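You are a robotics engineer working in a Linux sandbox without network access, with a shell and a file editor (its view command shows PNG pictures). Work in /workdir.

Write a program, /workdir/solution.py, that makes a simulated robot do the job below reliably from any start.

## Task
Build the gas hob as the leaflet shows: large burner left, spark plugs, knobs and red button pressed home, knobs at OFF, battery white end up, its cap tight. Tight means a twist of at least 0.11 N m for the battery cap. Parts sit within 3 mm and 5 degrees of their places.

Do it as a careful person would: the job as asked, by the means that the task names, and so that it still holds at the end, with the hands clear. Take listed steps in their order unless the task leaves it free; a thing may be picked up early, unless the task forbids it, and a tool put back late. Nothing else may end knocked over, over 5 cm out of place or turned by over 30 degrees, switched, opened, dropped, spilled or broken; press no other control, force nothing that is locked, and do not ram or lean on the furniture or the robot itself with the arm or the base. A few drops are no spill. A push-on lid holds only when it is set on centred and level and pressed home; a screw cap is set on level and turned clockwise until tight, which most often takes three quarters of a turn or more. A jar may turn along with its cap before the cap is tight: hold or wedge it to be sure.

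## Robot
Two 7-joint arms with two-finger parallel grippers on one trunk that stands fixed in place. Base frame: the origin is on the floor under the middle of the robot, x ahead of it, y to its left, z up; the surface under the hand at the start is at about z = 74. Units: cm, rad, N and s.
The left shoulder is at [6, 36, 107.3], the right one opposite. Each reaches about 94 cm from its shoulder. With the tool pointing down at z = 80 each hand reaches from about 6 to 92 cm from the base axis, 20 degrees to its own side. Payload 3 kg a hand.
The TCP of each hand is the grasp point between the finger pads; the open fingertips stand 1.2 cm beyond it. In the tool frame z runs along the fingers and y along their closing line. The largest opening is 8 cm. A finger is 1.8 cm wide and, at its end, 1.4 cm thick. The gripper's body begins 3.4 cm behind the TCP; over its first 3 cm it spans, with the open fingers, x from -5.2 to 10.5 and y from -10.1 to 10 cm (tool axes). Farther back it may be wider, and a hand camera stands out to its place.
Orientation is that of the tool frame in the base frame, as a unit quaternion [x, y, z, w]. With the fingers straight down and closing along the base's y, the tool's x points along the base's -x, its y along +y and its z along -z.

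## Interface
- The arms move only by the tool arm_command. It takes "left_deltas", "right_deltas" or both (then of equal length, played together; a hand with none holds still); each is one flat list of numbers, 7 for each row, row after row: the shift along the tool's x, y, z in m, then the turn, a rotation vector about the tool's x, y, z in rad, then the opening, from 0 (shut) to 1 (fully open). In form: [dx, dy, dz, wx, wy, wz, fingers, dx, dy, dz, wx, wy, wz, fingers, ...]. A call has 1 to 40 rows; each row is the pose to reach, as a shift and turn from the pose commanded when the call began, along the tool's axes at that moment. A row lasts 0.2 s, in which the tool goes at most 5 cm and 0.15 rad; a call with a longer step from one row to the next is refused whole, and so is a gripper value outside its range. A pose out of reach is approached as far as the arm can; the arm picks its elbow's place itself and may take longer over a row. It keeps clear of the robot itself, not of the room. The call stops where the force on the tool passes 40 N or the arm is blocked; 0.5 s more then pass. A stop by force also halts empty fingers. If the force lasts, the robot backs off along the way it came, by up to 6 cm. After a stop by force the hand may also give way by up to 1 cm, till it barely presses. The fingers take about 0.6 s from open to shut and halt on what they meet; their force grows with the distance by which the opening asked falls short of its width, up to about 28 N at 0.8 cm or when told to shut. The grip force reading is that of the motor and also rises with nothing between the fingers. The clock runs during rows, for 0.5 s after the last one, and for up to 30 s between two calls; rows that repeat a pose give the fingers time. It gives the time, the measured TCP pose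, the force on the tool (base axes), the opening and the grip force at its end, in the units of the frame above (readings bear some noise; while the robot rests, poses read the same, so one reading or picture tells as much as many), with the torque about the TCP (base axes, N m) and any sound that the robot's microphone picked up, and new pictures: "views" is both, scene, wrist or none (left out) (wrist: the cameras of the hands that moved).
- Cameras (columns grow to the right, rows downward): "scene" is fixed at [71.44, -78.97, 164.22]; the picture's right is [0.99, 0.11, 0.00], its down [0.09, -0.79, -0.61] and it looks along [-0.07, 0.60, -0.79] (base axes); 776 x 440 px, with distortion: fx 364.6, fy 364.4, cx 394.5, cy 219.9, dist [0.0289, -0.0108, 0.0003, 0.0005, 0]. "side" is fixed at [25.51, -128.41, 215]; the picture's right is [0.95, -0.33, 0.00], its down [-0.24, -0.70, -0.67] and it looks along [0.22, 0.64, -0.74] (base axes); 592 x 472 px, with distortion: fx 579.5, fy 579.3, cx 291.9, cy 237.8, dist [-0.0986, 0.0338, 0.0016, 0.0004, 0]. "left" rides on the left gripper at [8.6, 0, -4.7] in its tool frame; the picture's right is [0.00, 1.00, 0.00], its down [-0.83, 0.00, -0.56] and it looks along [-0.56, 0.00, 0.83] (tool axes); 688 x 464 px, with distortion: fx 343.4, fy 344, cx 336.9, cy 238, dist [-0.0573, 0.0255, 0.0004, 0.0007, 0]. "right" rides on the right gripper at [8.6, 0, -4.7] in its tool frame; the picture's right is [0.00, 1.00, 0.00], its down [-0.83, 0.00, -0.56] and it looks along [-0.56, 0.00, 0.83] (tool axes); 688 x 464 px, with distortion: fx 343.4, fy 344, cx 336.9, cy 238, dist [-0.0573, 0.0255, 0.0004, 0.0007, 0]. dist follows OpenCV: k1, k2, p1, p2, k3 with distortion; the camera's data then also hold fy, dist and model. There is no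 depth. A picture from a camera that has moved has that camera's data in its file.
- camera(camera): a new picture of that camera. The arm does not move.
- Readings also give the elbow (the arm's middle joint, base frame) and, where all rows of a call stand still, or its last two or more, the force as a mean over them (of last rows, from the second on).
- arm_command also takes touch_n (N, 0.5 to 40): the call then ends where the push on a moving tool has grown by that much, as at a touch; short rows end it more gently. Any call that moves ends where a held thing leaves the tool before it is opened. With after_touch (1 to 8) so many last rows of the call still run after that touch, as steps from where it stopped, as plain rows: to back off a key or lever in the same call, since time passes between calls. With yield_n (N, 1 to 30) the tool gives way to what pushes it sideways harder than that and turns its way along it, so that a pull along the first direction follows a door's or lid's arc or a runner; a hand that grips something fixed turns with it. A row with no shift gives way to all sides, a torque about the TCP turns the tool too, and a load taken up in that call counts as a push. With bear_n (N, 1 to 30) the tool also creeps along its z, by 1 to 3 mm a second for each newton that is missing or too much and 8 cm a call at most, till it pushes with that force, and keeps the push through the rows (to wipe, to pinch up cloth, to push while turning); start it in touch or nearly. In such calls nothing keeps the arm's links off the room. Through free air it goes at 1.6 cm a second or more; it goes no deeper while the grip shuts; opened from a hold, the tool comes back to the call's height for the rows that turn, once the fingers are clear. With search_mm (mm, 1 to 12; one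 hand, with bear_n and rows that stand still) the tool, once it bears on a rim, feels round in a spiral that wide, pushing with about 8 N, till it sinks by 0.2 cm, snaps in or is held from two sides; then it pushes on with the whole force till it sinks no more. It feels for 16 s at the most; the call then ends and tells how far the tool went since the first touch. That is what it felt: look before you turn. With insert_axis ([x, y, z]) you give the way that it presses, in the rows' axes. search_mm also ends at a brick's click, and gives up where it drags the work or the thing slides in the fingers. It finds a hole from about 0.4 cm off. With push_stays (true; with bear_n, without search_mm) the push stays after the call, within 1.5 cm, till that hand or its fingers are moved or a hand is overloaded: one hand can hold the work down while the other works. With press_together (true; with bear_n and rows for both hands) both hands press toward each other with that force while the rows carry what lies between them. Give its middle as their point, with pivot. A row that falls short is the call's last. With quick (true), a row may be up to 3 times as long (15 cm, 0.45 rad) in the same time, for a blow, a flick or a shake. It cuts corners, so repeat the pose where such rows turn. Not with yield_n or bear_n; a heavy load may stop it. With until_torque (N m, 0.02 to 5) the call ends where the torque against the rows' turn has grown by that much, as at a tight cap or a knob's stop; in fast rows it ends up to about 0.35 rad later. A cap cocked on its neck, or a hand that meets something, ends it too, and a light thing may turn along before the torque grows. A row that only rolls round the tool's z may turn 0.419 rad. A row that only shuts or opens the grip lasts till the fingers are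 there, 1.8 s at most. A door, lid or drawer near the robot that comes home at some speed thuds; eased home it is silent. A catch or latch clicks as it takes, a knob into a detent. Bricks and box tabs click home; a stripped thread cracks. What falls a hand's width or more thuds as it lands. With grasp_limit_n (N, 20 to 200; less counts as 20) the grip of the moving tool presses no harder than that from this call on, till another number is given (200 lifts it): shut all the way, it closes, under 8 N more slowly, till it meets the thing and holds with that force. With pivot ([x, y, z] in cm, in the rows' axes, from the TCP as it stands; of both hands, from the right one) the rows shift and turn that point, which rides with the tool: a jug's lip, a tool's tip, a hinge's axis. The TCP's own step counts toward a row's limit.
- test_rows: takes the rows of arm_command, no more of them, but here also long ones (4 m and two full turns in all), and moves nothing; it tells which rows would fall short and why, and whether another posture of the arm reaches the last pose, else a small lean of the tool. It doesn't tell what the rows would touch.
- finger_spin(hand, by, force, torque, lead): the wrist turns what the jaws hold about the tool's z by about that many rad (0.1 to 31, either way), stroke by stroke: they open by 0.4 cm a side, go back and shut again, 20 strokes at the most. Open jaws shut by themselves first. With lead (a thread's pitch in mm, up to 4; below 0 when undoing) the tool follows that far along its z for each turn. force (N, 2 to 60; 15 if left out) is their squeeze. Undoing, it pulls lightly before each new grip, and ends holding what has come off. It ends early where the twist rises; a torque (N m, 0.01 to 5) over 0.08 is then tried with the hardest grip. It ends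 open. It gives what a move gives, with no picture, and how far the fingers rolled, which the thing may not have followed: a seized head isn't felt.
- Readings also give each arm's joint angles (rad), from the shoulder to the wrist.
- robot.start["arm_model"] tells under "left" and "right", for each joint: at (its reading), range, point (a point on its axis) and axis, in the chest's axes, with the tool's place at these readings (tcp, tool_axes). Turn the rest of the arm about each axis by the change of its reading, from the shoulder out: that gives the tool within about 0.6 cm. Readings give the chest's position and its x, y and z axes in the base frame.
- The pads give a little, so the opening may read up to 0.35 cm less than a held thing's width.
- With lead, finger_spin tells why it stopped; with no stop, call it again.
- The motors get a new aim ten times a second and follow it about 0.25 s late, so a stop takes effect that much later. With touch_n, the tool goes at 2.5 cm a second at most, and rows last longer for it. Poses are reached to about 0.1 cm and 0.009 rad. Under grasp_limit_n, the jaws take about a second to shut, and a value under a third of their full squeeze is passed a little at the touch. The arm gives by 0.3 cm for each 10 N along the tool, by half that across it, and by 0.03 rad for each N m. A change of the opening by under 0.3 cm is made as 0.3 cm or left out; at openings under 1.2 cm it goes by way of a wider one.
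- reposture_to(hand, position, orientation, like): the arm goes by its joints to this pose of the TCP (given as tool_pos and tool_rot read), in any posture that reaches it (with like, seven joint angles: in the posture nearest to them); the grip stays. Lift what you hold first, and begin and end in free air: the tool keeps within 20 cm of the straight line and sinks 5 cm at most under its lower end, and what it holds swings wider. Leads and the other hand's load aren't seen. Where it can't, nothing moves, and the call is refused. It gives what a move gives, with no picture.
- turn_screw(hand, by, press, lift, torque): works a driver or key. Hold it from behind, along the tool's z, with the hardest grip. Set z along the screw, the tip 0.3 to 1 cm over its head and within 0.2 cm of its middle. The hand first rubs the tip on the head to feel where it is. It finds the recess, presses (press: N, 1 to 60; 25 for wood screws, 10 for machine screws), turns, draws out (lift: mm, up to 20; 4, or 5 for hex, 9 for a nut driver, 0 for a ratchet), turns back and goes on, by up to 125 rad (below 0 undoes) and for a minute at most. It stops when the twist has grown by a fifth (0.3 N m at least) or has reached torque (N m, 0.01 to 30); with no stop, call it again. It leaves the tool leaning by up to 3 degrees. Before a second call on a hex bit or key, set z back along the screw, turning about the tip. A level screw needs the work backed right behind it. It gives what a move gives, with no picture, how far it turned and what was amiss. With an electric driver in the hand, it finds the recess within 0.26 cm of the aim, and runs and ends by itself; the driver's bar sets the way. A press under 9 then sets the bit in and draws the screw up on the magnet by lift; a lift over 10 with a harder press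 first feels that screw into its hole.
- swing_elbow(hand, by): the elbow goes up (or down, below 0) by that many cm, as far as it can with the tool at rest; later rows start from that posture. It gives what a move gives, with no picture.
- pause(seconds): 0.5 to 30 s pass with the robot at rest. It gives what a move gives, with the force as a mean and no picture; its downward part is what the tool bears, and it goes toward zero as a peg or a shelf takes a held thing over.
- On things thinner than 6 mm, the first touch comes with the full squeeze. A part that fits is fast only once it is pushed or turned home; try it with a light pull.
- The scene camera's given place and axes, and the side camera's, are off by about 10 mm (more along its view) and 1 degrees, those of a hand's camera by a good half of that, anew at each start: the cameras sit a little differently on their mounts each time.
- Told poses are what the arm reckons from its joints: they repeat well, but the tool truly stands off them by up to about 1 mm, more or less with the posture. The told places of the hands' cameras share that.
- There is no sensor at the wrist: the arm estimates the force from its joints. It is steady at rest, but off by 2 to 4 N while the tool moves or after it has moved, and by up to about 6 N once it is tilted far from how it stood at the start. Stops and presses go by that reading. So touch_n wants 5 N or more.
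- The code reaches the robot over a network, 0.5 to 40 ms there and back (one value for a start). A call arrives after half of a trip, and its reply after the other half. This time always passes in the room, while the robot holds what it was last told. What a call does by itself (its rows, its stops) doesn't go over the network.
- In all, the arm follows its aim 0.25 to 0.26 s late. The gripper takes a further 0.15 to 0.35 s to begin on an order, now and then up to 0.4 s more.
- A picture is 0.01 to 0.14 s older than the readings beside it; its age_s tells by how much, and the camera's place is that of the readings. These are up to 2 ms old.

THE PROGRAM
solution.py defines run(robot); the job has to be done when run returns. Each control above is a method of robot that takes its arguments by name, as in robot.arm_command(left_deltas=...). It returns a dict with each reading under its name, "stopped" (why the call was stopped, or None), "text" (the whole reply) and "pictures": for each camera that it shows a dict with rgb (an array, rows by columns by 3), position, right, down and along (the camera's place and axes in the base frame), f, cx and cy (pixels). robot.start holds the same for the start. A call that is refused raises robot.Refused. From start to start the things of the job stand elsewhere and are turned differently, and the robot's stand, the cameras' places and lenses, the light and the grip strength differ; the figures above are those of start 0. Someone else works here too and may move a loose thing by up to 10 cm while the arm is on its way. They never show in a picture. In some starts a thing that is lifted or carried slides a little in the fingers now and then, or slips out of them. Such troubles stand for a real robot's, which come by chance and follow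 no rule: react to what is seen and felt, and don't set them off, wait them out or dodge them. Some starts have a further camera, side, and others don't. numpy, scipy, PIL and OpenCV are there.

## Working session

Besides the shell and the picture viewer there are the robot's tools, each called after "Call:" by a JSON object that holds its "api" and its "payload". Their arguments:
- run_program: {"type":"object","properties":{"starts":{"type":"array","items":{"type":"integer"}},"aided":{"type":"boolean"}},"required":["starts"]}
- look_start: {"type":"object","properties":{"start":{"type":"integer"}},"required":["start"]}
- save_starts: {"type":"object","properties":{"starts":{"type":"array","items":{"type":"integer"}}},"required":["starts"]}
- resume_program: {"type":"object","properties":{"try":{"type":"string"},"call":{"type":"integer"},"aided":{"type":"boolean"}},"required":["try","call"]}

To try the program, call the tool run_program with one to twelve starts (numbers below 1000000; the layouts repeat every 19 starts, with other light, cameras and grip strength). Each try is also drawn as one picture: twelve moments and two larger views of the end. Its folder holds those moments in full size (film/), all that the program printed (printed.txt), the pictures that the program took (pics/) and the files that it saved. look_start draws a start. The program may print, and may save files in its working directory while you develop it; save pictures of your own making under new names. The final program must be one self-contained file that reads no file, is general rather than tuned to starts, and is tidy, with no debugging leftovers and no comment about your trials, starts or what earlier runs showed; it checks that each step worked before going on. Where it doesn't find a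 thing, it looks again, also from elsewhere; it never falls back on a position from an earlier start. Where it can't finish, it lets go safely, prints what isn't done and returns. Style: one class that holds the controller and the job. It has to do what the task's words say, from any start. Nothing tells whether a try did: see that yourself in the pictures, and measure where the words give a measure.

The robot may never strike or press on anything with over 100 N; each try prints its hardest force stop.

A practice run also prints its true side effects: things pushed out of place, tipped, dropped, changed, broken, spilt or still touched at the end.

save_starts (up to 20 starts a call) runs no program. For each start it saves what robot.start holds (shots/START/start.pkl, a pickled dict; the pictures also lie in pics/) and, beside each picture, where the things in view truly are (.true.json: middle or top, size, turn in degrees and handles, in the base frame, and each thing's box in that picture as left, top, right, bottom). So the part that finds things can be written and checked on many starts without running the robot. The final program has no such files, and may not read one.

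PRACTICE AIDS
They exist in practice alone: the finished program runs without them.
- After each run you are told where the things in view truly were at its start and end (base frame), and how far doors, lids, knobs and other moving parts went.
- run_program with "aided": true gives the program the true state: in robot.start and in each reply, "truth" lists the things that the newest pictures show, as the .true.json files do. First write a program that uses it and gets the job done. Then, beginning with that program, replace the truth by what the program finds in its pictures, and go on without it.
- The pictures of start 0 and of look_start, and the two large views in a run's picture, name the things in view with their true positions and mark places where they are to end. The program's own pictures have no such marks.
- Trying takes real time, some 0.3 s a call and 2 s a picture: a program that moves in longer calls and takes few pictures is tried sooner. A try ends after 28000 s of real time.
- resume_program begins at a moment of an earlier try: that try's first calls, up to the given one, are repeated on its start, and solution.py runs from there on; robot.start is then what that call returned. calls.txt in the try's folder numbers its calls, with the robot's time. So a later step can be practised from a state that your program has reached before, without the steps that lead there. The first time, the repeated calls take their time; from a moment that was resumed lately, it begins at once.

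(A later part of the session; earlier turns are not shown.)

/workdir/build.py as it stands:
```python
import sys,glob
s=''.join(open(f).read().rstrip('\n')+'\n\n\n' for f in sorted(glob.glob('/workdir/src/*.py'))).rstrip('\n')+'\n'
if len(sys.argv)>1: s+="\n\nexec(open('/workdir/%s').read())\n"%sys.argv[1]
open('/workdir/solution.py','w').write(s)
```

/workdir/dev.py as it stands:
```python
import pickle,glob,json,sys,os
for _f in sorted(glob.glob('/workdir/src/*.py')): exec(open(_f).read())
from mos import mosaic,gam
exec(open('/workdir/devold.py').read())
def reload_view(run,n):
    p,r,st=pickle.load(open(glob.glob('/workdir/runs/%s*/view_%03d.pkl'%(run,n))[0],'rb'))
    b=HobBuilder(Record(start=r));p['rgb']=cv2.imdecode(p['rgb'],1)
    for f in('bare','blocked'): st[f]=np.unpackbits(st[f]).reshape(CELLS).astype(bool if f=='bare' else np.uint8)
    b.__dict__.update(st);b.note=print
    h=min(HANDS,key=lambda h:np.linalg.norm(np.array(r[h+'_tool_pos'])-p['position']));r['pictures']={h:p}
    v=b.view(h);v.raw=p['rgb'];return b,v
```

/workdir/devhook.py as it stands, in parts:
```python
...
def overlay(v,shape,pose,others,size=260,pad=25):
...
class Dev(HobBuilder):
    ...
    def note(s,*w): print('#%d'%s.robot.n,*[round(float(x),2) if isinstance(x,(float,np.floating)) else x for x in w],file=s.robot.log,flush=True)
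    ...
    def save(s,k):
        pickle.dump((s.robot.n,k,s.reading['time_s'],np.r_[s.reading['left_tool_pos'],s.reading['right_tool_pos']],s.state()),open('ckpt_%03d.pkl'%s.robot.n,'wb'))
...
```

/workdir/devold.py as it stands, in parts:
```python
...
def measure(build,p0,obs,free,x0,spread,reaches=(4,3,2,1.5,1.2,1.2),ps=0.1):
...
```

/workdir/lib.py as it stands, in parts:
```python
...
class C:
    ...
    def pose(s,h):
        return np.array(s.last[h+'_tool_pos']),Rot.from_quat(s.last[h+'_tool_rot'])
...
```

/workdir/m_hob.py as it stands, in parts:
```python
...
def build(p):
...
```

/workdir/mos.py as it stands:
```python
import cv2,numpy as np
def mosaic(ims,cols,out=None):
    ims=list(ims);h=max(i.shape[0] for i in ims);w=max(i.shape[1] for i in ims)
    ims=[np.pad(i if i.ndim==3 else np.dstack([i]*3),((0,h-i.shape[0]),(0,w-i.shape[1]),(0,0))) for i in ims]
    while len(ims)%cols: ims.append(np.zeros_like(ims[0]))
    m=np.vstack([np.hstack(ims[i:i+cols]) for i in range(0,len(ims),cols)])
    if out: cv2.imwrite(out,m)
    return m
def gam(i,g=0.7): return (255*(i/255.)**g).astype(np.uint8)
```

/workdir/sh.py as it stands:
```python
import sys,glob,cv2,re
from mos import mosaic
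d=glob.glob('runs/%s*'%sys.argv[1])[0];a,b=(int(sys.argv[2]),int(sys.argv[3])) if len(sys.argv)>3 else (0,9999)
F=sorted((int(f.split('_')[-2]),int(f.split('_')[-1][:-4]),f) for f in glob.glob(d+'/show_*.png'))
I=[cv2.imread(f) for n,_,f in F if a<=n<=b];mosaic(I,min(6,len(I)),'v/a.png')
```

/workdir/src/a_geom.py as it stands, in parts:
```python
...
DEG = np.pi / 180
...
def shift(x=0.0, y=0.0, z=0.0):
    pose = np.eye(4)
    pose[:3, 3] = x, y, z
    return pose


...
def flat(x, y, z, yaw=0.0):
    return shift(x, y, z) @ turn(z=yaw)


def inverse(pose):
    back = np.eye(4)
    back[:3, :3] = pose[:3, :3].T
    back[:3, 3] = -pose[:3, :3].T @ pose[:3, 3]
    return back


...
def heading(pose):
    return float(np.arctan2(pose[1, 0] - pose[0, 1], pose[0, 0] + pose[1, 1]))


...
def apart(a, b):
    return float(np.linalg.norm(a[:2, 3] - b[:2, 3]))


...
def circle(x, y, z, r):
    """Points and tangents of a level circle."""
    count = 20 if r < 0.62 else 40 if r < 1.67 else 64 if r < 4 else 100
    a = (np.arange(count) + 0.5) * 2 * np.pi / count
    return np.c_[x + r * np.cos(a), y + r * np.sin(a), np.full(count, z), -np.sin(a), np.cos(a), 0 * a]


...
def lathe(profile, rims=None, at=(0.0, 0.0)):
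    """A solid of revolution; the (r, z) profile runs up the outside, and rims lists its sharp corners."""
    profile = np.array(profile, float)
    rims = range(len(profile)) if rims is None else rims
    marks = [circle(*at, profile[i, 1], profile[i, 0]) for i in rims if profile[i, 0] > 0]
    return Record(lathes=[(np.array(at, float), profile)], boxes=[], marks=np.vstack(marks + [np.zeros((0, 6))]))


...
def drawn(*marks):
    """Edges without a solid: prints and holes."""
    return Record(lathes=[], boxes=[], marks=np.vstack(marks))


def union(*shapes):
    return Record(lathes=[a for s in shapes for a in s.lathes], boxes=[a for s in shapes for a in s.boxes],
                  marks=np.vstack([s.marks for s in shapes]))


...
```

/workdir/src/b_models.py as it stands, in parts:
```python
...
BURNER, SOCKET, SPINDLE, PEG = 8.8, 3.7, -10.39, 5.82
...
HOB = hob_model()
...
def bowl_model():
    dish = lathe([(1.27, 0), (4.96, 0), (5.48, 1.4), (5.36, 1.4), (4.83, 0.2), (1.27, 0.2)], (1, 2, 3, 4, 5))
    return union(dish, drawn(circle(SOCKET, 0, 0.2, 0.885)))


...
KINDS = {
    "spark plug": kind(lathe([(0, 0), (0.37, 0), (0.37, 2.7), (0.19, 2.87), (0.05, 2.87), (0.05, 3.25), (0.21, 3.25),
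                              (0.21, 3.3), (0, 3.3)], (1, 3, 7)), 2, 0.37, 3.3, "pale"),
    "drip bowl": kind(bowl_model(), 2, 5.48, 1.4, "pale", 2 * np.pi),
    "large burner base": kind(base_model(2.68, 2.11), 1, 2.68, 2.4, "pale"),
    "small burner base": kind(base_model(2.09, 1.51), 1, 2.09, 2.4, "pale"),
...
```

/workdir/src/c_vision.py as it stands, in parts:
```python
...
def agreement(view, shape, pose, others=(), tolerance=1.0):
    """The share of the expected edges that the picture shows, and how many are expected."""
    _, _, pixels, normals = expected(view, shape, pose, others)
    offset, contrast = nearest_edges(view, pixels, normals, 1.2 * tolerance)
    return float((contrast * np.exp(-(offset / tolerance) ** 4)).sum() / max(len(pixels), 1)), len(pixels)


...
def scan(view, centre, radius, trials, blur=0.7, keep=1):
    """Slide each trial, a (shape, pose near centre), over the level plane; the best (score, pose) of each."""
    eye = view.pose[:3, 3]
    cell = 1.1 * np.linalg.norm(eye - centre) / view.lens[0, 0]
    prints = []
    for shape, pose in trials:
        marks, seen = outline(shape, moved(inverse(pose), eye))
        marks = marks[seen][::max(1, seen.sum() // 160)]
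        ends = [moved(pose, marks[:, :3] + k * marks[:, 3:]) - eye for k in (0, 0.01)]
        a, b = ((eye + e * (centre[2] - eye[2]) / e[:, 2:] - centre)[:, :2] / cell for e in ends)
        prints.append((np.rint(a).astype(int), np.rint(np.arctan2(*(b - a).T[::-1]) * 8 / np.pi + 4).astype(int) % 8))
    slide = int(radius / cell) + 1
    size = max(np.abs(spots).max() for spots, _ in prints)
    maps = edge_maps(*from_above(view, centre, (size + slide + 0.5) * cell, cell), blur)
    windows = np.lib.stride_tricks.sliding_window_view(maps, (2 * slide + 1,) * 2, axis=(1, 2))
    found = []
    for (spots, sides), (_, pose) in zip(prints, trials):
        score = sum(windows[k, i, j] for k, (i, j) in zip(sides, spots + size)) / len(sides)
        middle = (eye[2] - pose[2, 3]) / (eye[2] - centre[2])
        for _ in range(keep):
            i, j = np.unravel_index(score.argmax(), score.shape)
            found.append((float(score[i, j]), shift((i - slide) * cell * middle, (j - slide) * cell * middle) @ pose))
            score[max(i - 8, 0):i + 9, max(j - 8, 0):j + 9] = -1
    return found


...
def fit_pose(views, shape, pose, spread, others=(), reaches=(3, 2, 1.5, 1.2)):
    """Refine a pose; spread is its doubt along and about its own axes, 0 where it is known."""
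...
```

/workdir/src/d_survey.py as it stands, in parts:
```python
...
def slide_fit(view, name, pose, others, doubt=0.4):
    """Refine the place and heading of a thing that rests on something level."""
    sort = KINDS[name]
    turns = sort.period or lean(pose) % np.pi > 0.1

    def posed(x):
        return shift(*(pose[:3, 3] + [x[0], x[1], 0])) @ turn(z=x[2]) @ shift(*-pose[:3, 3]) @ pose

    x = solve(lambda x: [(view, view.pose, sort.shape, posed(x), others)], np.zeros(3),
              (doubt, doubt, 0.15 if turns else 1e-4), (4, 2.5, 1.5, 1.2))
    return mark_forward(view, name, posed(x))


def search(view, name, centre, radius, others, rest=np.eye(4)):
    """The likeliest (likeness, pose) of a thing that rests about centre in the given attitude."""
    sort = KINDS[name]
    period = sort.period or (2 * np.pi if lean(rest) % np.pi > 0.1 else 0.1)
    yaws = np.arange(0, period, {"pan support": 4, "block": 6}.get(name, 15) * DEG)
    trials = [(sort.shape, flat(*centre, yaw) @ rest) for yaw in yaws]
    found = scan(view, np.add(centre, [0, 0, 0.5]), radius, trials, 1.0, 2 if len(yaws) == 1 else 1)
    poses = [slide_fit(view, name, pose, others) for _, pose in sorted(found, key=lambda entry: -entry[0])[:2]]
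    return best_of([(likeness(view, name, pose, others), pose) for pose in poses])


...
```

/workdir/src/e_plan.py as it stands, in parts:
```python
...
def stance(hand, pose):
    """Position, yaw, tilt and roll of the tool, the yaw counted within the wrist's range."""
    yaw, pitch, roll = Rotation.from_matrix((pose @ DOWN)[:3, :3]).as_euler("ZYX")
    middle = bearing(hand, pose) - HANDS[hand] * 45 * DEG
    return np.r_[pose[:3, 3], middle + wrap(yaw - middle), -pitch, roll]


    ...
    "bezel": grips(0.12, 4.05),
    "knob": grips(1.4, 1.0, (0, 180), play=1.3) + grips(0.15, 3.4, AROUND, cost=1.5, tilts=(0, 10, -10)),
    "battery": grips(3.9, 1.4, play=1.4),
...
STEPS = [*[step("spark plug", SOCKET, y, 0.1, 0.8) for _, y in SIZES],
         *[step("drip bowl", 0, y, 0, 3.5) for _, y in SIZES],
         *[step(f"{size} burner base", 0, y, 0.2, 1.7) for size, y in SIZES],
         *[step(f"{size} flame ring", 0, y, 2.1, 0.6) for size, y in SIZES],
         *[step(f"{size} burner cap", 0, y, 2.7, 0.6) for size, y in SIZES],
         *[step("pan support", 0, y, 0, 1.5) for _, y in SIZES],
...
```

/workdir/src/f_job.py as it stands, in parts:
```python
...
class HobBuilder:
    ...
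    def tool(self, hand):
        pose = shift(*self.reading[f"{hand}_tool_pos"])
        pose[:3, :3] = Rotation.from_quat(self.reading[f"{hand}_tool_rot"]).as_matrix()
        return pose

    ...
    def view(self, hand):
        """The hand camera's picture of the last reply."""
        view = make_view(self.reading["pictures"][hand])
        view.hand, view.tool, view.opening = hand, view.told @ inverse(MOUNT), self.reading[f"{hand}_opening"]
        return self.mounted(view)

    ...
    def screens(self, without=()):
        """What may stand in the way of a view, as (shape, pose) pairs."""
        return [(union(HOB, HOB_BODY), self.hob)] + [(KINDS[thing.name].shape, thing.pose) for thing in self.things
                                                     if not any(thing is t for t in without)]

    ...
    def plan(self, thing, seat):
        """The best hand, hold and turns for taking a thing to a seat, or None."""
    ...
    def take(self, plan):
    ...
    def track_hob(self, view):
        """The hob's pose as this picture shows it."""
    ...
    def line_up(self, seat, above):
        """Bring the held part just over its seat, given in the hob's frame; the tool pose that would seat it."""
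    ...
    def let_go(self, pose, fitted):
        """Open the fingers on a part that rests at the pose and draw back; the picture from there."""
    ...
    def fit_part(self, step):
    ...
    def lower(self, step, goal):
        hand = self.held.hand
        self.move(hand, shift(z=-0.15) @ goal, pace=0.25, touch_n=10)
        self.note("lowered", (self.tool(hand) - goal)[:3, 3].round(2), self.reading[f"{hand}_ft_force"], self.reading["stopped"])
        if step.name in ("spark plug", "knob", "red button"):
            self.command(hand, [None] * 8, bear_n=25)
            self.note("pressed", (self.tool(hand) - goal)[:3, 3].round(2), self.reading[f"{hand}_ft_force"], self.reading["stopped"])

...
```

Call:
{"api": "resume_program", "payload": {"try": "011_start20", "call": 55}}

```text
start 20: the program crashed; ended at 180 s after 14 calls; force stops 0; side effects: none; picture: runs/012_start20/film.png
truly, at the start (base frame, cm): gas hob middle [68.8, -1.0, 78.2], turned -95.0 degrees; drip bowl middle [55.5, 28.9, 74.7], turned -91.0 degrees; large burner base middle [85.9, -52.9, 75.2], turned -134.0 degrees; large flame ring middle [76.1, 45.2, 74.5], turned 129.0 degrees; large burner cap middle [57.7, -49.1, 74.6], turned 70.0 degrees; pan support middle [78.5, 29.0, 76.7], turned 169.0 degrees; knob bezel middle [48.1, 39.6, 74.4], turned 13.0 degrees; drip bowl middle [60.0, -28.8, 74.7], turned 97.0 degrees; small burner base middle [62.3, 50.3, 75.2], turned -37.0 degrees; small flame ring middle [67.4, -44.3, 74.5], turned 15.0 degrees; small burner cap middle [62.6, 42.9, 74.6], turned -4.0 degrees; pan support middle [83.0, -35.7, 76.7], turned 152.0 degrees; knob bezel middle [48.0, -22.0, 74.4], turned 12.0 degrees; igniter battery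 middle [44.7, 7.3, 76.5], turned 122.0 degrees; hob knob middle [48.7, 18.3, 75.2], turned 30.0 degrees; spark plug middle [49.5, -4.1, 76.1], turned -89.0 degrees
truly, at the end (base frame, cm): gas hob middle [68.8, -1.0, 78.2], turned -95.0 degrees; drip bowl middle [71.2, 7.7, 80.9], turned -94.0 degrees; large burner base middle [85.9, -52.9, 75.2], turned -134.0 degrees; large flame ring middle [76.1, 45.2, 74.5], turned 129.0 degrees; large burner cap middle [57.7, -49.1, 74.6], turned 70.0 degrees; pan support middle [78.5, 29.0, 76.7], turned 169.0 degrees; knob bezel middle [48.1, 39.6, 74.4], turned 13.0 degrees; drip bowl middle [60.0, -28.8, 74.7], turned 97.0 degrees; small burner base middle [62.3, 50.3, 75.2], turned -37.0 degrees; small flame ring middle [67.4, -44.3, 74.5], turned 15.0 degrees; small burner cap middle [62.6, 42.9, 74.6], turned -4.0 degrees; pan support middle [83.0, -35.7, 76.7], turned 152.0 degrees; knob bezel middle [48.0, -22.0, 74.4], turned 12.0 degrees; igniter battery middle [44.7, 7.3, 76.5], turned 122.0 degrees; spark plug middle [74.8, 7.3, 81.9], turned -79.0 degrees; hob knob middle [48.7, 18.3, 75.2], turned 30.0 degrees
Traceback (most recent call last):
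  File "<string>", line 54, in run
  File "solution.py", line 1157, in fit_part
    self.take(plan)
    ~~~~~~~~~^^^^^^
  File "solution.py", line 1080, in take
    raise Setback(f"the {thing.name} has turned")
<run_path>.Setback: the drip bowl has turned
```

```bash
cd /workdir && grep -v settle runs/012_start20/log.txt | cut -c1-170; python3 sh.py 012
```

```text
#55 ===== 2 drip bowl wall 0
#55 plan left 0.32 [ 56.  29.  76. -17.  -0.   0.] [ 71.   8.  82. -20.  -0.   0.]
#57 close look 0.66 [-0.07 -0.13  0.  ] 0
#60 gripped 7.06 0.0 [-0.6, 0.0, 0.8]
#62 held 0.71 [0.04 0.03 0.05] [ 0.  -0.1 -0.3]
#62 hob 0.91 127 [ 0.03 -0.    0.  ] 0.02
#65 lowered [-0.04 -0.01  0.02] [-3.5, -0.3, 2.0] None
#67 hob 0.88 546 [0. 0. 0.] -0.03
#67 check 0.77 [0.03 0.06 0.08] [ 0.1 -0.2  0. ]
#67 ===== 3 drip bowl wall 34
#67 plan right 2.71 [ 60. -29.  76. -38.  -8.   0.] [ 70. -10.  82. 131.  -8.   0.]
#69 close look 0.54 [ 0.   -0.06  0.  ] 68
```

View /workdir/v/a.png

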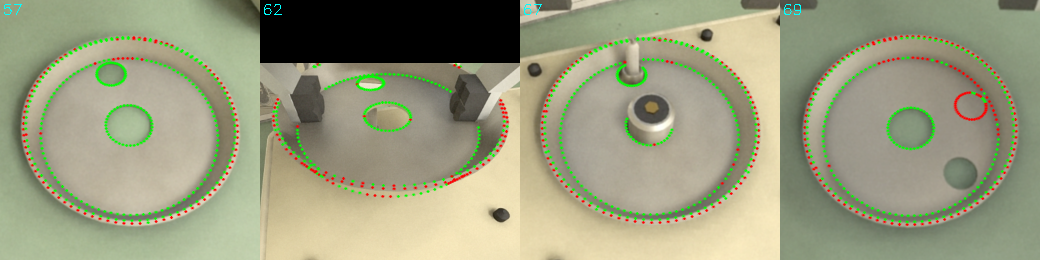

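```bash
cd /workdir && python3 - <<'E'
p='src/d_survey.py';s=open(p).read()
s=s.replace('''{"pan support": 4, "block": 6}.get(name, 15) * DEG)''','''{"pan support": 3, "block": 4, "drip bowl": 5}.get(name, 10) * DEG)''')
s=s.replace("(4, 2.5, 1.5, 1.2))\n    return mark","(5, 3, 2, 1.5, 1.2))\n    return mark")
open(p,'w').write(s)
p='src/c_vision.py';s=open(p).read()
s=s.replace("cell = 1.1 * np.linalg.norm(eye - centre) / view.lens[0, 0]","cell = max(1.1 * np.linalg.norm(eye - centre) / view.lens[0, 0], 0.09)")
open(p,'w').write(s)
E
cat > m_bowl.py <<'E'
from dev import *
O=[]
for n in (57,69):
    b,v=reload_view('012',n);t=min([t for t in b.things if t.name=='drip bowl'],key=lambda t:apart(t.pose,v.tool))
    sc,P=search(v,'drip bowl',t.pose[:3,3],1,[]);print(sc,heading(P)/DEG);O.append((v,P,()))
b,v=reload_view('012',62);O.append((v,v.tool@b.held.pose,()))
b,v=reload_view('012',67);O.append((v,b.things[-1].pose,[(HOB,b.hob)]))
def bowl(p):
    g=Record(**p);return union(lathe([(g.ri,0),(g.r0,0),(g.r1,g.h1),(g.r2,g.h),(g.r3,g.t),(g.ri,g.t)],(1,2,3,4,5)),drawn(circle(g.u,0,g.t,g.rh)))
p=dict(ri=1.27,r0=4.96,r1=5.46,h1=1.38,h=1.4,r2=5.32,r3=4.8,t=.18,u=3.7,rh=.885)
obs=lambda x:[(v,v.pose,P@flat(*x[4*i:4*i+4]),o) for i,(v,P,o) in enumerate(O)]
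x,p=measure(bowl,p,obs,list(p),np.zeros(16),[.2,.2,.005,.03]*2+[.2,.2,.02,.03]*2,(5,4,3,2,1.5,1.2),.3);print(x.round(2))
mosaic([overlay(v,[(bowl(p),H,o)],700,cam=c) for v,c,H,o in obs(x)],2,'v/a.png')
E
python3 m_bowl.py
```

```text
0.6630737473594058 -1.7782384161901517
0.6339838582686368 -172.3157646571932
   ri=1.284(0.01) r0=5.097(0.03) r1=5.431(0.01) h1=1.284(0.03) h=1.283(0.03) r2=5.431(0.01) r3=4.889(0.01) t=0.098(0.03) u=3.731(0.01) rh=0.893(0.01) | w 0.67
[ 0.08 -0.04  0.    0.   -0.05  0.06 -0.   -0.01  0.08  0.   -0.02  0.
  0.14  0.03  0.03  0.  ]
```

View /workdir/v/a.png

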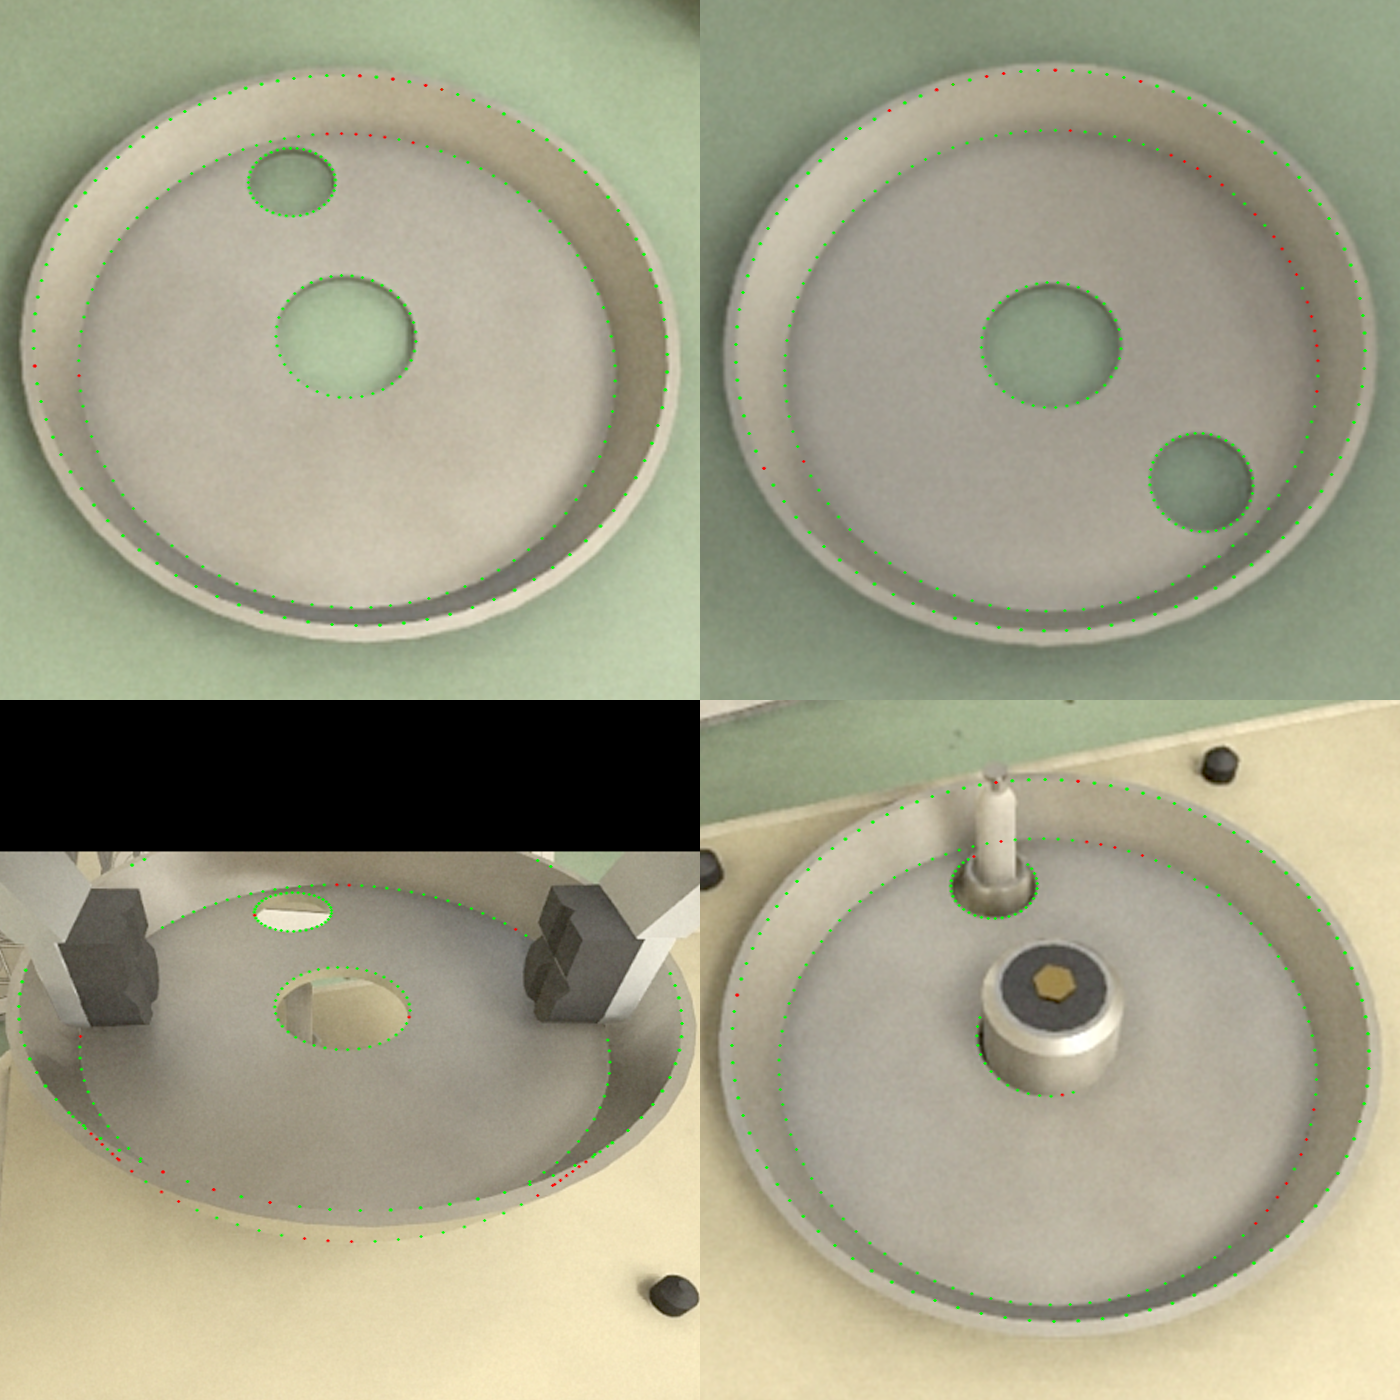

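```bash
cd /workdir && sed -i 's/^p=dict.*/p=dict(ri=1.27,r0=5.06,r1=5.6,h1=1.4,h=1.4,r2=5.39,r3=4.86,t=.2,u=3.7,rh=.885)/; s/obs,list(p),np.zeros(16)/obs,[k for k in p if k not in("t","h","h1")],np.zeros(16)/; s/(5,4,3,2,1.5,1.2)/(3,2,1.5,1.2)/' m_bowl.py && python3 m_bowl.py
```

```text
0.6630737473594058 -1.7782384161901517
0.6339838582686368 -172.3157646571932
   ri=1.273(0.00) r0=4.989(0.01) r1=5.596(0.00) r2=5.388(0.00) r3=4.850(0.00) u=3.704(0.01) rh=0.886(0.01) | w 0.65
[ 0.02 -0.01  0.    0.   -0.    0.02 -0.   -0.   -0.    0.03 -0.06  0.
  0.08  0.05  0.02  0.  ]
```

```bash
cd /workdir && sed -i 's/(1.27, 0), (4.96, 0), (5.48, 1.4), (5.36, 1.4), (4.83, 0.2), (1.27, 0.2)/(1.27, 0), (5, 0), (5.6, 1.4), (5.39, 1.4), (4.85, 0.2), (1.27, 0.2)/; s/kind(bowl_model(), 2, 5.48/kind(bowl_model(), 2, 5.6/' src/b_models.py
python3 build.py devhook.py; echo '{"ckpt":"/workdir/runs/012_start20/ckpt_067.pkl","end":16}' > cfg.json
```

```text
(no output)
```

Call:
{"api": "resume_program", "payload": {"try": "012_start20", "call": 67}}

```text
start 20: the program crashed; ended at 456 s after 161 calls; force stops 0; side effects: none; picture: runs/013_start20/film.png
truly, at the start (base frame, cm): gas hob middle [68.8, -1.0, 78.2], turned -95.0 degrees; drip bowl middle [55.5, 28.9, 74.7], turned -91.0 degrees; large burner base middle [85.9, -52.9, 75.2], turned -134.0 degrees; large flame ring middle [76.1, 45.2, 74.5], turned 129.0 degrees; large burner cap middle [57.7, -49.1, 74.6], turned 70.0 degrees; pan support middle [78.5, 29.0, 76.7], turned 169.0 degrees; knob bezel middle [48.1, 39.6, 74.4], turned 13.0 degrees; drip bowl middle [60.0, -28.8, 74.7], turned 97.0 degrees; small burner base middle [62.3, 50.3, 75.2], turned -37.0 degrees; small flame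 ring middle [67.4, -44.3, 74.5], turned 15.0 degrees; small burner cap middle [62.6, 42.9, 74.6], turned -4.0 degrees; pan support middle [83.0, -35.7, 76.7], turned 152.0 degrees; knob bezel middle [48.0, -22.0, 74.4], turned 12.0 degrees; igniter battery middle [44.7, 7.3, 76.5], turned 122.0 degrees; hob knob middle [48.7, 18.3, 75.2], turned 30.0 degrees; spark plug middle [49.5, -4.1, 76.1], turned -89.0 degrees
truly, at the end (base frame, cm): gas hob middle [68.8, -1.0, 78.2], turned -95.0 degrees; drip bowl middle [71.2, 7.7, 80.9], turned -94.0 degrees; large burner base middle [71.2, 7.6, 81.6], turned -79.0 degrees; large flame ring middle [71.2, 7.6, 82.9], turned 125.0 degrees; large burner cap middle [71.2, 7.7, 83.5], turned 121.0 degrees; pan support middle [71.1, 7.7, 82.9], turned 175.0 degrees; knob bezel middle [60.8, 8.4, 80.6], turned -7.0 degrees; drip bowl middle [69.7, -9.9, 80.9], turned -95.0 degrees; small burner base middle [69.8, -9.9, 81.6], turned -125.0 degrees; small flame ring middle [67.3, -44.3, 74.5], turned 14.0 degrees; small burner cap middle [69.8, -9.9, 83.4], turned -39.0 degrees; pan support middle [69.6, -9.9, 82.9], turned 175.0 degrees; knob bezel middle [59.3, -9.2, 80.6], turned 8.0 degrees; igniter battery middle [44.7, 7.3, 76.5], turned 122.0 degrees; hob knob middle [51.4, 15.8, 75.4], turned 6.0 degrees; hob knob middle [51.7, -15.1, 75.2], turned 34.0 degrees
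Traceback (most recent call last):
  File "<string>", line 54, in run
  File "solution.py", line 1159, in fit_part
    goal = self.line_up(seat, step.above)
  File "solution.py", line 1124, in line_up
    view = self.look(hand, shift(z=above + 0.8) @ hob @ seat @ inverse(self.held.pose))
  File "solution.py", line 933, in look
    self.travel(hand, pose, views="wrist")
    ~~~~~~~~~~~^^^^^^^^^^^^^^^^^^^^^^^^^^^
  File "solution.py", line 896, in travel
    self.cross(hand, goal, **options)
    ~~~~~~~~~~^^^^^^^^^^^^^^^^^^^^^^^
  File "solution.py", line 910, in cross
    raise Setback(f"the {hand} arm was stopped on its way: {self.reading['stopped']}")
<run_path>.Setback: the right arm was stopped on its way: stopped in row 8 (right hand): the held thing left the tool; the commanded pose is now the measured one
```

```bash
cd /workdir && grep -v -e settle -e ' hob ' runs/013_start20/log.txt | cut -c1-150; python3 sh.py 013
```

```text
#67 ===== 3 drip bowl wall 0
#67 plan right 2.71 [ 60. -29.  76. -38.  -8.   0.] [ 70. -10.  82. 131.  -8.   0.]
#69 close look 0.9 [-0.   -0.07  0.  ] 0
#75 gripped 7.18 0.2 [-0.7, 0.9, -1.8]
#78 held 0.89 [-0.04  0.01  0.03] [-0.1  0.  -0.1]
#83 lowered [ 0.03 -0.03  0.01] [-0.2, -0.1, 3.3] None
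#85 check 0.94 [-0.06 -0.02 -0.03] [ 0.2 -0.2 -0.3]
#85 ===== 4 large burner base wall 41
#85 plan right 3.7 [ 86. -53.  76. -15.  20.  -0.] [71.  8. 83. 41. 20.  0.]
#87 close look 0.83 [-0.03 -0.08  0.  ] 0
#92 gripped 5.18 29.8 [0.6, -0.2, -0.2]
#94 held 0.93 [ 0.02 -0.   -0.02] [ 0.1 -0.1 -0.2]
#99 lowered [0.04 0.   0.05] [-0.2, 0.1, 2.8] None
#101 check 0.88 [-0.01  0.06  0.1 ] [-0.1  0.1 -0. ]
#101 ===== 5 small burner base wall 78
#101 plan left 1.52 [62. 50. 76. 45. -0.  0.] [ 70. -10.  82. -35.  -0.   0.]
#103 close look 0.72 [ 0.01 -0.    0.  ] 0
#106 gripped 4.08 29.6 [-2.3, -1.0, 2.3]
#108 held 0.49 [0.17 0.01 0.01] [-0.1  5.   0. ]
#111 lowered [-0.06 -0.02  0.2 ] [-6.0, -0.9, 5.9] None
#113 check 0.9 [-0.03  0.05  0.09] [-0.1 -0.1 -0. ]
#113 ===== 6 large flame ring wall 112
#113 plan left 0.42 [ 76.  45.  75. -15.  -0.   0.] [ 71.   8.  84. -20.  -0.   0.]
#114 close look 0.75 [-0.03 -0.04  0.  ] 0
#117 gripped 5.53 30.0 [0.4, 0.5, 3.3]
#119 held 0.77 [0.06 0.03 0.01] [-0.1  0.2  0. ]
#124 lowered [-0.02  0.03  0.03] [-2.2, -0.7, 2.8] None
#126 check 0.91 [0.03 0.09 0.09] [ 0.1 -0.1  0. ]
#126 ===== 7 small flame ring wall 140
#126 plan right 0.35 [ 67. -44.  75. -15.  -0.   0.] [ 70. -10.  84.  26.  -0.   0.]
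#128 close look 0.85 [ 0.   -0.24  0.  ] 0
#131 gripped 4.32 30.1 [0.6, -0.3, -1.4]
   #132 arm_command {} stopped in row 2 (right hand): the held thing left the tool; the commanded pose is now the measured one
#133 held 0.33 [-0.01  0.01 -0.  ] [ 0.  1. -0.]
   #138 arm_command {'touch_n': 10} stopped in row 5 (right hand): the force on the tool changed by as much as was asked; the commanded pose now lies 
#138 lowered [0.09 0.09 0.39] [-0.2, 0.0, 0.2] stopped in row 5 (right hand): the force on the tool changed by as much as was asked; the commanded pos
#140 check 0.59 [0.11 0.06 0.04] [0.4 0.7 0. ]
#140 ===== 8 large burner cap wall 169
#140 plan right 0.92 [ 58. -49.  75. -15.  -0.   0.] [71.  8. 84. 41. -0.  0.]
#141 close look 0.95 [-0.04 -0.07  0.  ] 0
#145 gripped 5.69 29.8 [-0.4, -0.1, -1.7]
#147 held 0.84 [-0.03 -0.    0.  ] [ 0.  0. -0.]
#152 lowered [ 0.18 -0.08  0.29] [0.0, -2.8, 4.8] None
#154 check 0.72 [-0.   -0.03  0.07] [ 0.  -2.3 -0. ]
#154 ===== 9 small burner cap wall 202
#154 plan left 1.1 [63. 43. 75.  0. 10. -0.] [ 70. -10.  84. -35.  10.   0.]
#156 close look 0.93 [-0.   -0.13  0.  ] 0
#162 gripped 4.49 30.4 [-1.1, -2.2, 1.2]
#164 held 0.82 [0.1  0.02 0.01] [-0.1 -0.6 -0. ]
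#166 lowered [-0.    0.02 -0.07] [-0.5, -1.9, 1.0] None
#168 check 0.93 [ 0.02  0.07 -0.05] [ 0.1 -0.   0. ]
#168 ===== 10 pan support wall 232
#168 plan left 0.4 [ 76.  30.  80. -11.  -0.   0.] [68.  8. 86. -5. -0.  0.]
#169 close look 0.82 [ 0.02 -0.    0.  ] 0
#172 gripped 0.58 29.8 [-2.3, -0.5, 1.0]
#174 held 0.82 [0.05 0.01 0.02] [0.2 0.  0.1]
#179 lowered [-0.01 -0.05 -0.02] [-1.1, -0.6, -2.5] None
#181 check 0.89 [-0.06 -0.04  0.  ] [-0.1  0.2 -0.3]
#181 ===== 11 pan support wall 262
#181 plan right 0.7 [ 80. -34.  80. -28.  -0.   0.] [ 67. -10.  86.  -5.  -0.   0.]
#183 close look 0.84 [ 0.03 -0.06  0.  ] 0
#186 gripped 0.58 30.0 [-2.8, -0.1, 5.2]
#188 held 0.82 [-0.05 -0.01  0.01] [ 0.  -0.1 -0.4]
#190 lowered [-0.01  0.02 -0.02] [0.9, -0.3, -0.1] None
#192 check 0.87 [ 0.04 -0.01 -0.04] [-0.1  0.2 -0.1]
#192 ===== 12 bezel wall 292
#192 plan left 0.78 [48. 40. 75. -0. 10.  0.] [ 61.   9.  82. -20.  10.   0.]
#194 close look 0.66 [ 0.02 -0.08  0.  ] 0
#200 gripped 4.01 29.5 [-1.5, -0.9, 1.4]
#202 held 0.91 [ 0.07  0.02 -0.  ] [ 0.1 -0.3 -0.2]
#207 lowered [-0.03 -0.1   0.02] [-5.3, 0.0, 4.9] None
#209 check 0.93 [-0.   -0.02  0.1 ] [-0.1  0.  -0. ]
#209 ===== 13 bezel wall 330
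#209 plan right 0.8 [ 48. -22.  75.  15.  10.   0.] [59. -9. 82. 10. 10. -0.]
#211 close look 0.82 [ 0.   -0.07  0.  ] 0
#215 gripped 3.91 29.8 [0.1, -0.1, 0.6]
#217 held 0.79 [-0.04 -0.   -0.01] [ 0.  -0.5  0. ]
#220 lowered [0.05 0.   0.  ] [-1.2, -0.6, 3.4] None
#222 check 0.87 [-0.03 -0.05  0.07] [ 0.1 -0.1 -0. ]
#222 ===== 14 knob wall 367
#222 plan right 0.88 [ 49.  18.  77. 121.  -0.   0.] [61.  9. 84. -5. -0.  0.]
#223 close look 0.82 [ 0.02 -0.05  0.  ] -1
#226 gripped 1.24 29.4 [-1.0, 0.3, -0.3]
   #228 arm_command {'views': 'wrist'} heard: thud | stopped in row 8 (right hand): the held thing left the tool; the commanded pose is now the measur
```

View /workdir/v/a.png

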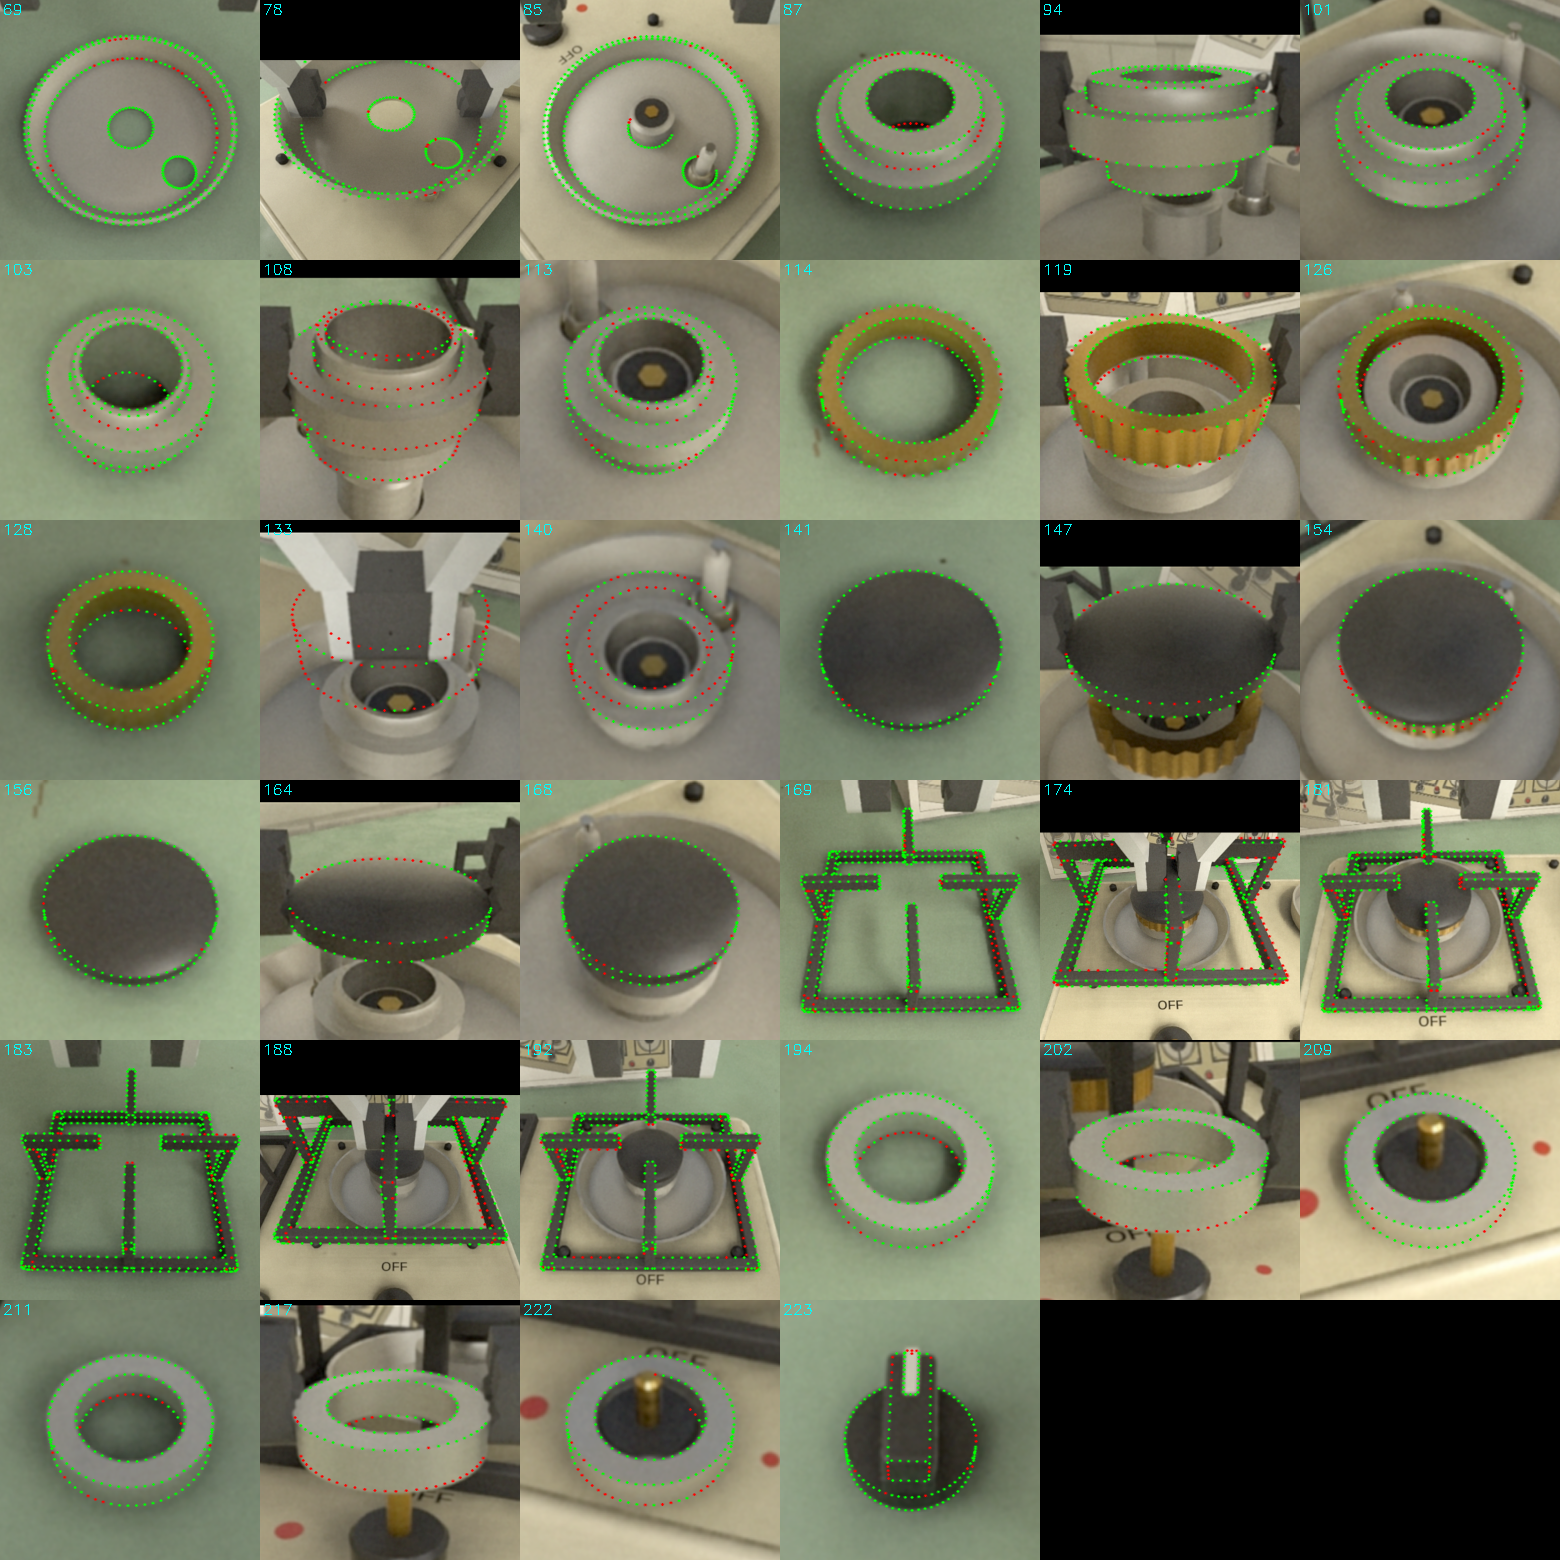

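View /workdir/runs/013_start20/film.png

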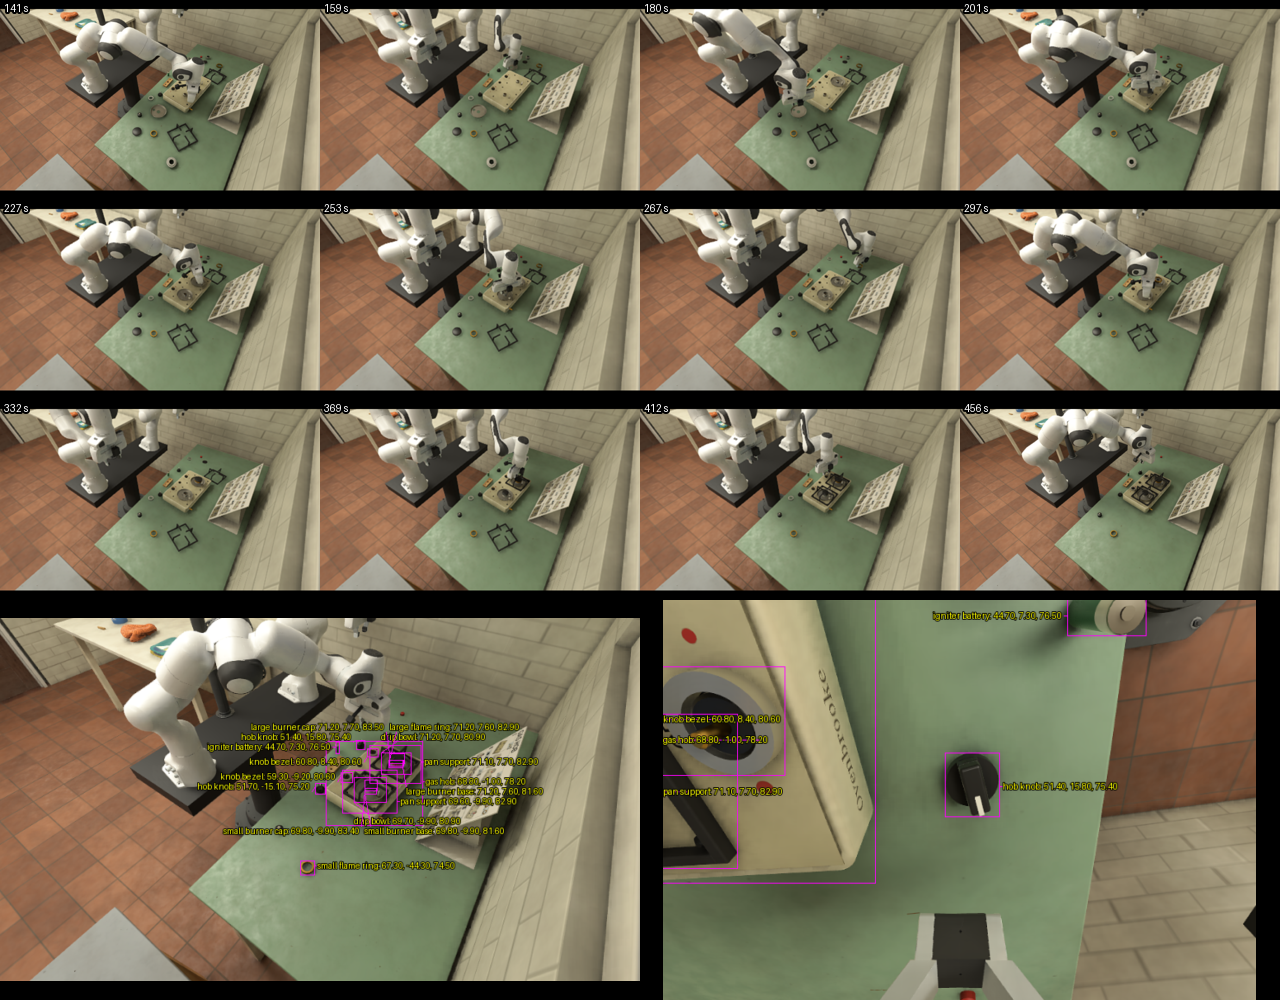

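```bash
cd /workdir
sed -i 's/grips(1.4, 1.0, (0, 180), play=1.3)/grips(1.0, 1.3, (0, 180), play=1.2)/' src/e_plan.py
cat > x1.py <<'E'
for k in (15,14):
    b.save(k);b.fit_part(STEPS[k])
b.save(16)
step=STEPS[16];seat=b.hob@shift(SPINDLE,0,-2.9)
t=[t for t in b.things if t.name=='battery'][0];plan=b.plan(t,seat);h=plan.hand
b.note('plan',h,plan.cost,*[(stance(h, p @ plan.hold.pose) * [1, 1, 1, 57.3, 57.3, 57.3]).round(0) for p in (plan.source, plan.goal)])
b.take(plan);seat=inverse(b.hob)@plan.goal
goal=b.line_up(seat,3.5);b.lower(step,goal)
view=b.let_go(b.hob@seat,True)
hob=b.track_hob(view);sh=KINDS['battery'].shape;o=b.screens([b.things[-1]])
for z in np.arange(-5,-2.4,.2):
    P=fit_pose([view],sh,hob@shift(SPINDLE,0,z),(.02,.02,.1,0,0,0),o);b.note(z,(inverse(hob)@P)[2,3],agreement(view,sh,P,o))
b.save(17)
E
python3 build.py devhook.py; echo '{"ckpt":"/workdir/runs/013_start20/ckpt_222.pkl","script":"x1.py"}' > cfg.json
```

```text
(no output)
```

Call:
{"api": "resume_program", "payload": {"try": "013_start20", "call": 222}}

```text
start 20: the program crashed; ended at 473 s after 17 calls; force stops 1, the hardest at 40 N; side effects: none; picture: runs/014_start20/film.png
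truly, at the start (base frame, cm): gas hob middle [68.8, -1.0, 78.2], turned -95.0 degrees; drip bowl middle [55.5, 28.9, 74.7], turned -91.0 degrees; large burner base middle [85.9, -52.9, 75.2], turned -134.0 degrees; large flame ring middle [76.1, 45.2, 74.5], turned 129.0 degrees; large burner cap middle [57.7, -49.1, 74.6], turned 70.0 degrees; pan support middle [78.5, 29.0, 76.7], turned 169.0 degrees; knob bezel middle [48.1, 39.6, 74.4], turned 13.0 degrees; drip bowl middle [60.0, -28.8, 74.7], turned 97.0 degrees; small burner base middle [62.3, 50.3, 75.2], turned -37.0 degrees; small flame ring middle [67.4, -44.3, 74.5], turned 15.0 degrees; small burner cap middle [62.6, 42.9, 74.6], turned -4.0 degrees; pan support middle [83.0, -35.7, 76.7], turned 152.0 degrees; knob bezel middle [48.0, -22.0, 74.4], turned 12.0 degrees; igniter battery middle [44.7, 7.3, 76.5], turned 122.0 degrees; hob knob middle [48.7, 18.3, 75.2], turned 30.0 degrees; spark plug middle [49.5, -4.1, 76.1], turned -89.0 degrees
truly, at the end (base frame, cm): gas hob middle [68.8, -1.0, 78.2], turned -95.0 degrees; drip bowl middle [71.2, 7.7, 80.9], turned -94.0 degrees; large burner base middle [71.1, 7.7, 81.6], turned -80.0 degrees; large flame ring middle [71.2, 7.7, 82.9], turned 125.0 degrees; large burner cap middle [71.2, 7.7, 83.5], turned 125.0 degrees; pan support middle [71.2, 7.7, 82.9], turned 175.0 degrees; knob bezel middle [60.8, 8.5, 80.6], turned -7.0 degrees; drip bowl middle [69.7, -9.9, 80.9], turned -95.0 degrees; small burner base middle [69.7, -9.9, 81.6], turned -117.0 degrees; small flame ring middle [69.8, -9.8, 82.9], turned 55.0 degrees; small burner cap middle [69.8, -9.7, 83.5], turned -39.0 degrees; pan support middle [69.7, -9.9, 82.9], turned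 175.0 degrees; knob bezel middle [59.4, -9.2, 80.6], turned 8.0 degrees; igniter battery middle [44.7, 7.3, 76.5], turned 122.0 degrees; spark plug middle [74.8, 7.3, 81.9], turned -79.0 degrees; hob knob middle [59.3, -9.1, 82.3], turned -94.0 degrees
Traceback (most recent call last):
  File "<string>", line 51, in run
  File "<string>", line 2, in <module>
  File "solution.py", line 1154, in fit_part
    plan = min(filter(None, plans), key=lambda plan: plan.cost + 0.01 * apart(plan.source, plan.goal))
ValueError: min() iterable argument is empty
```

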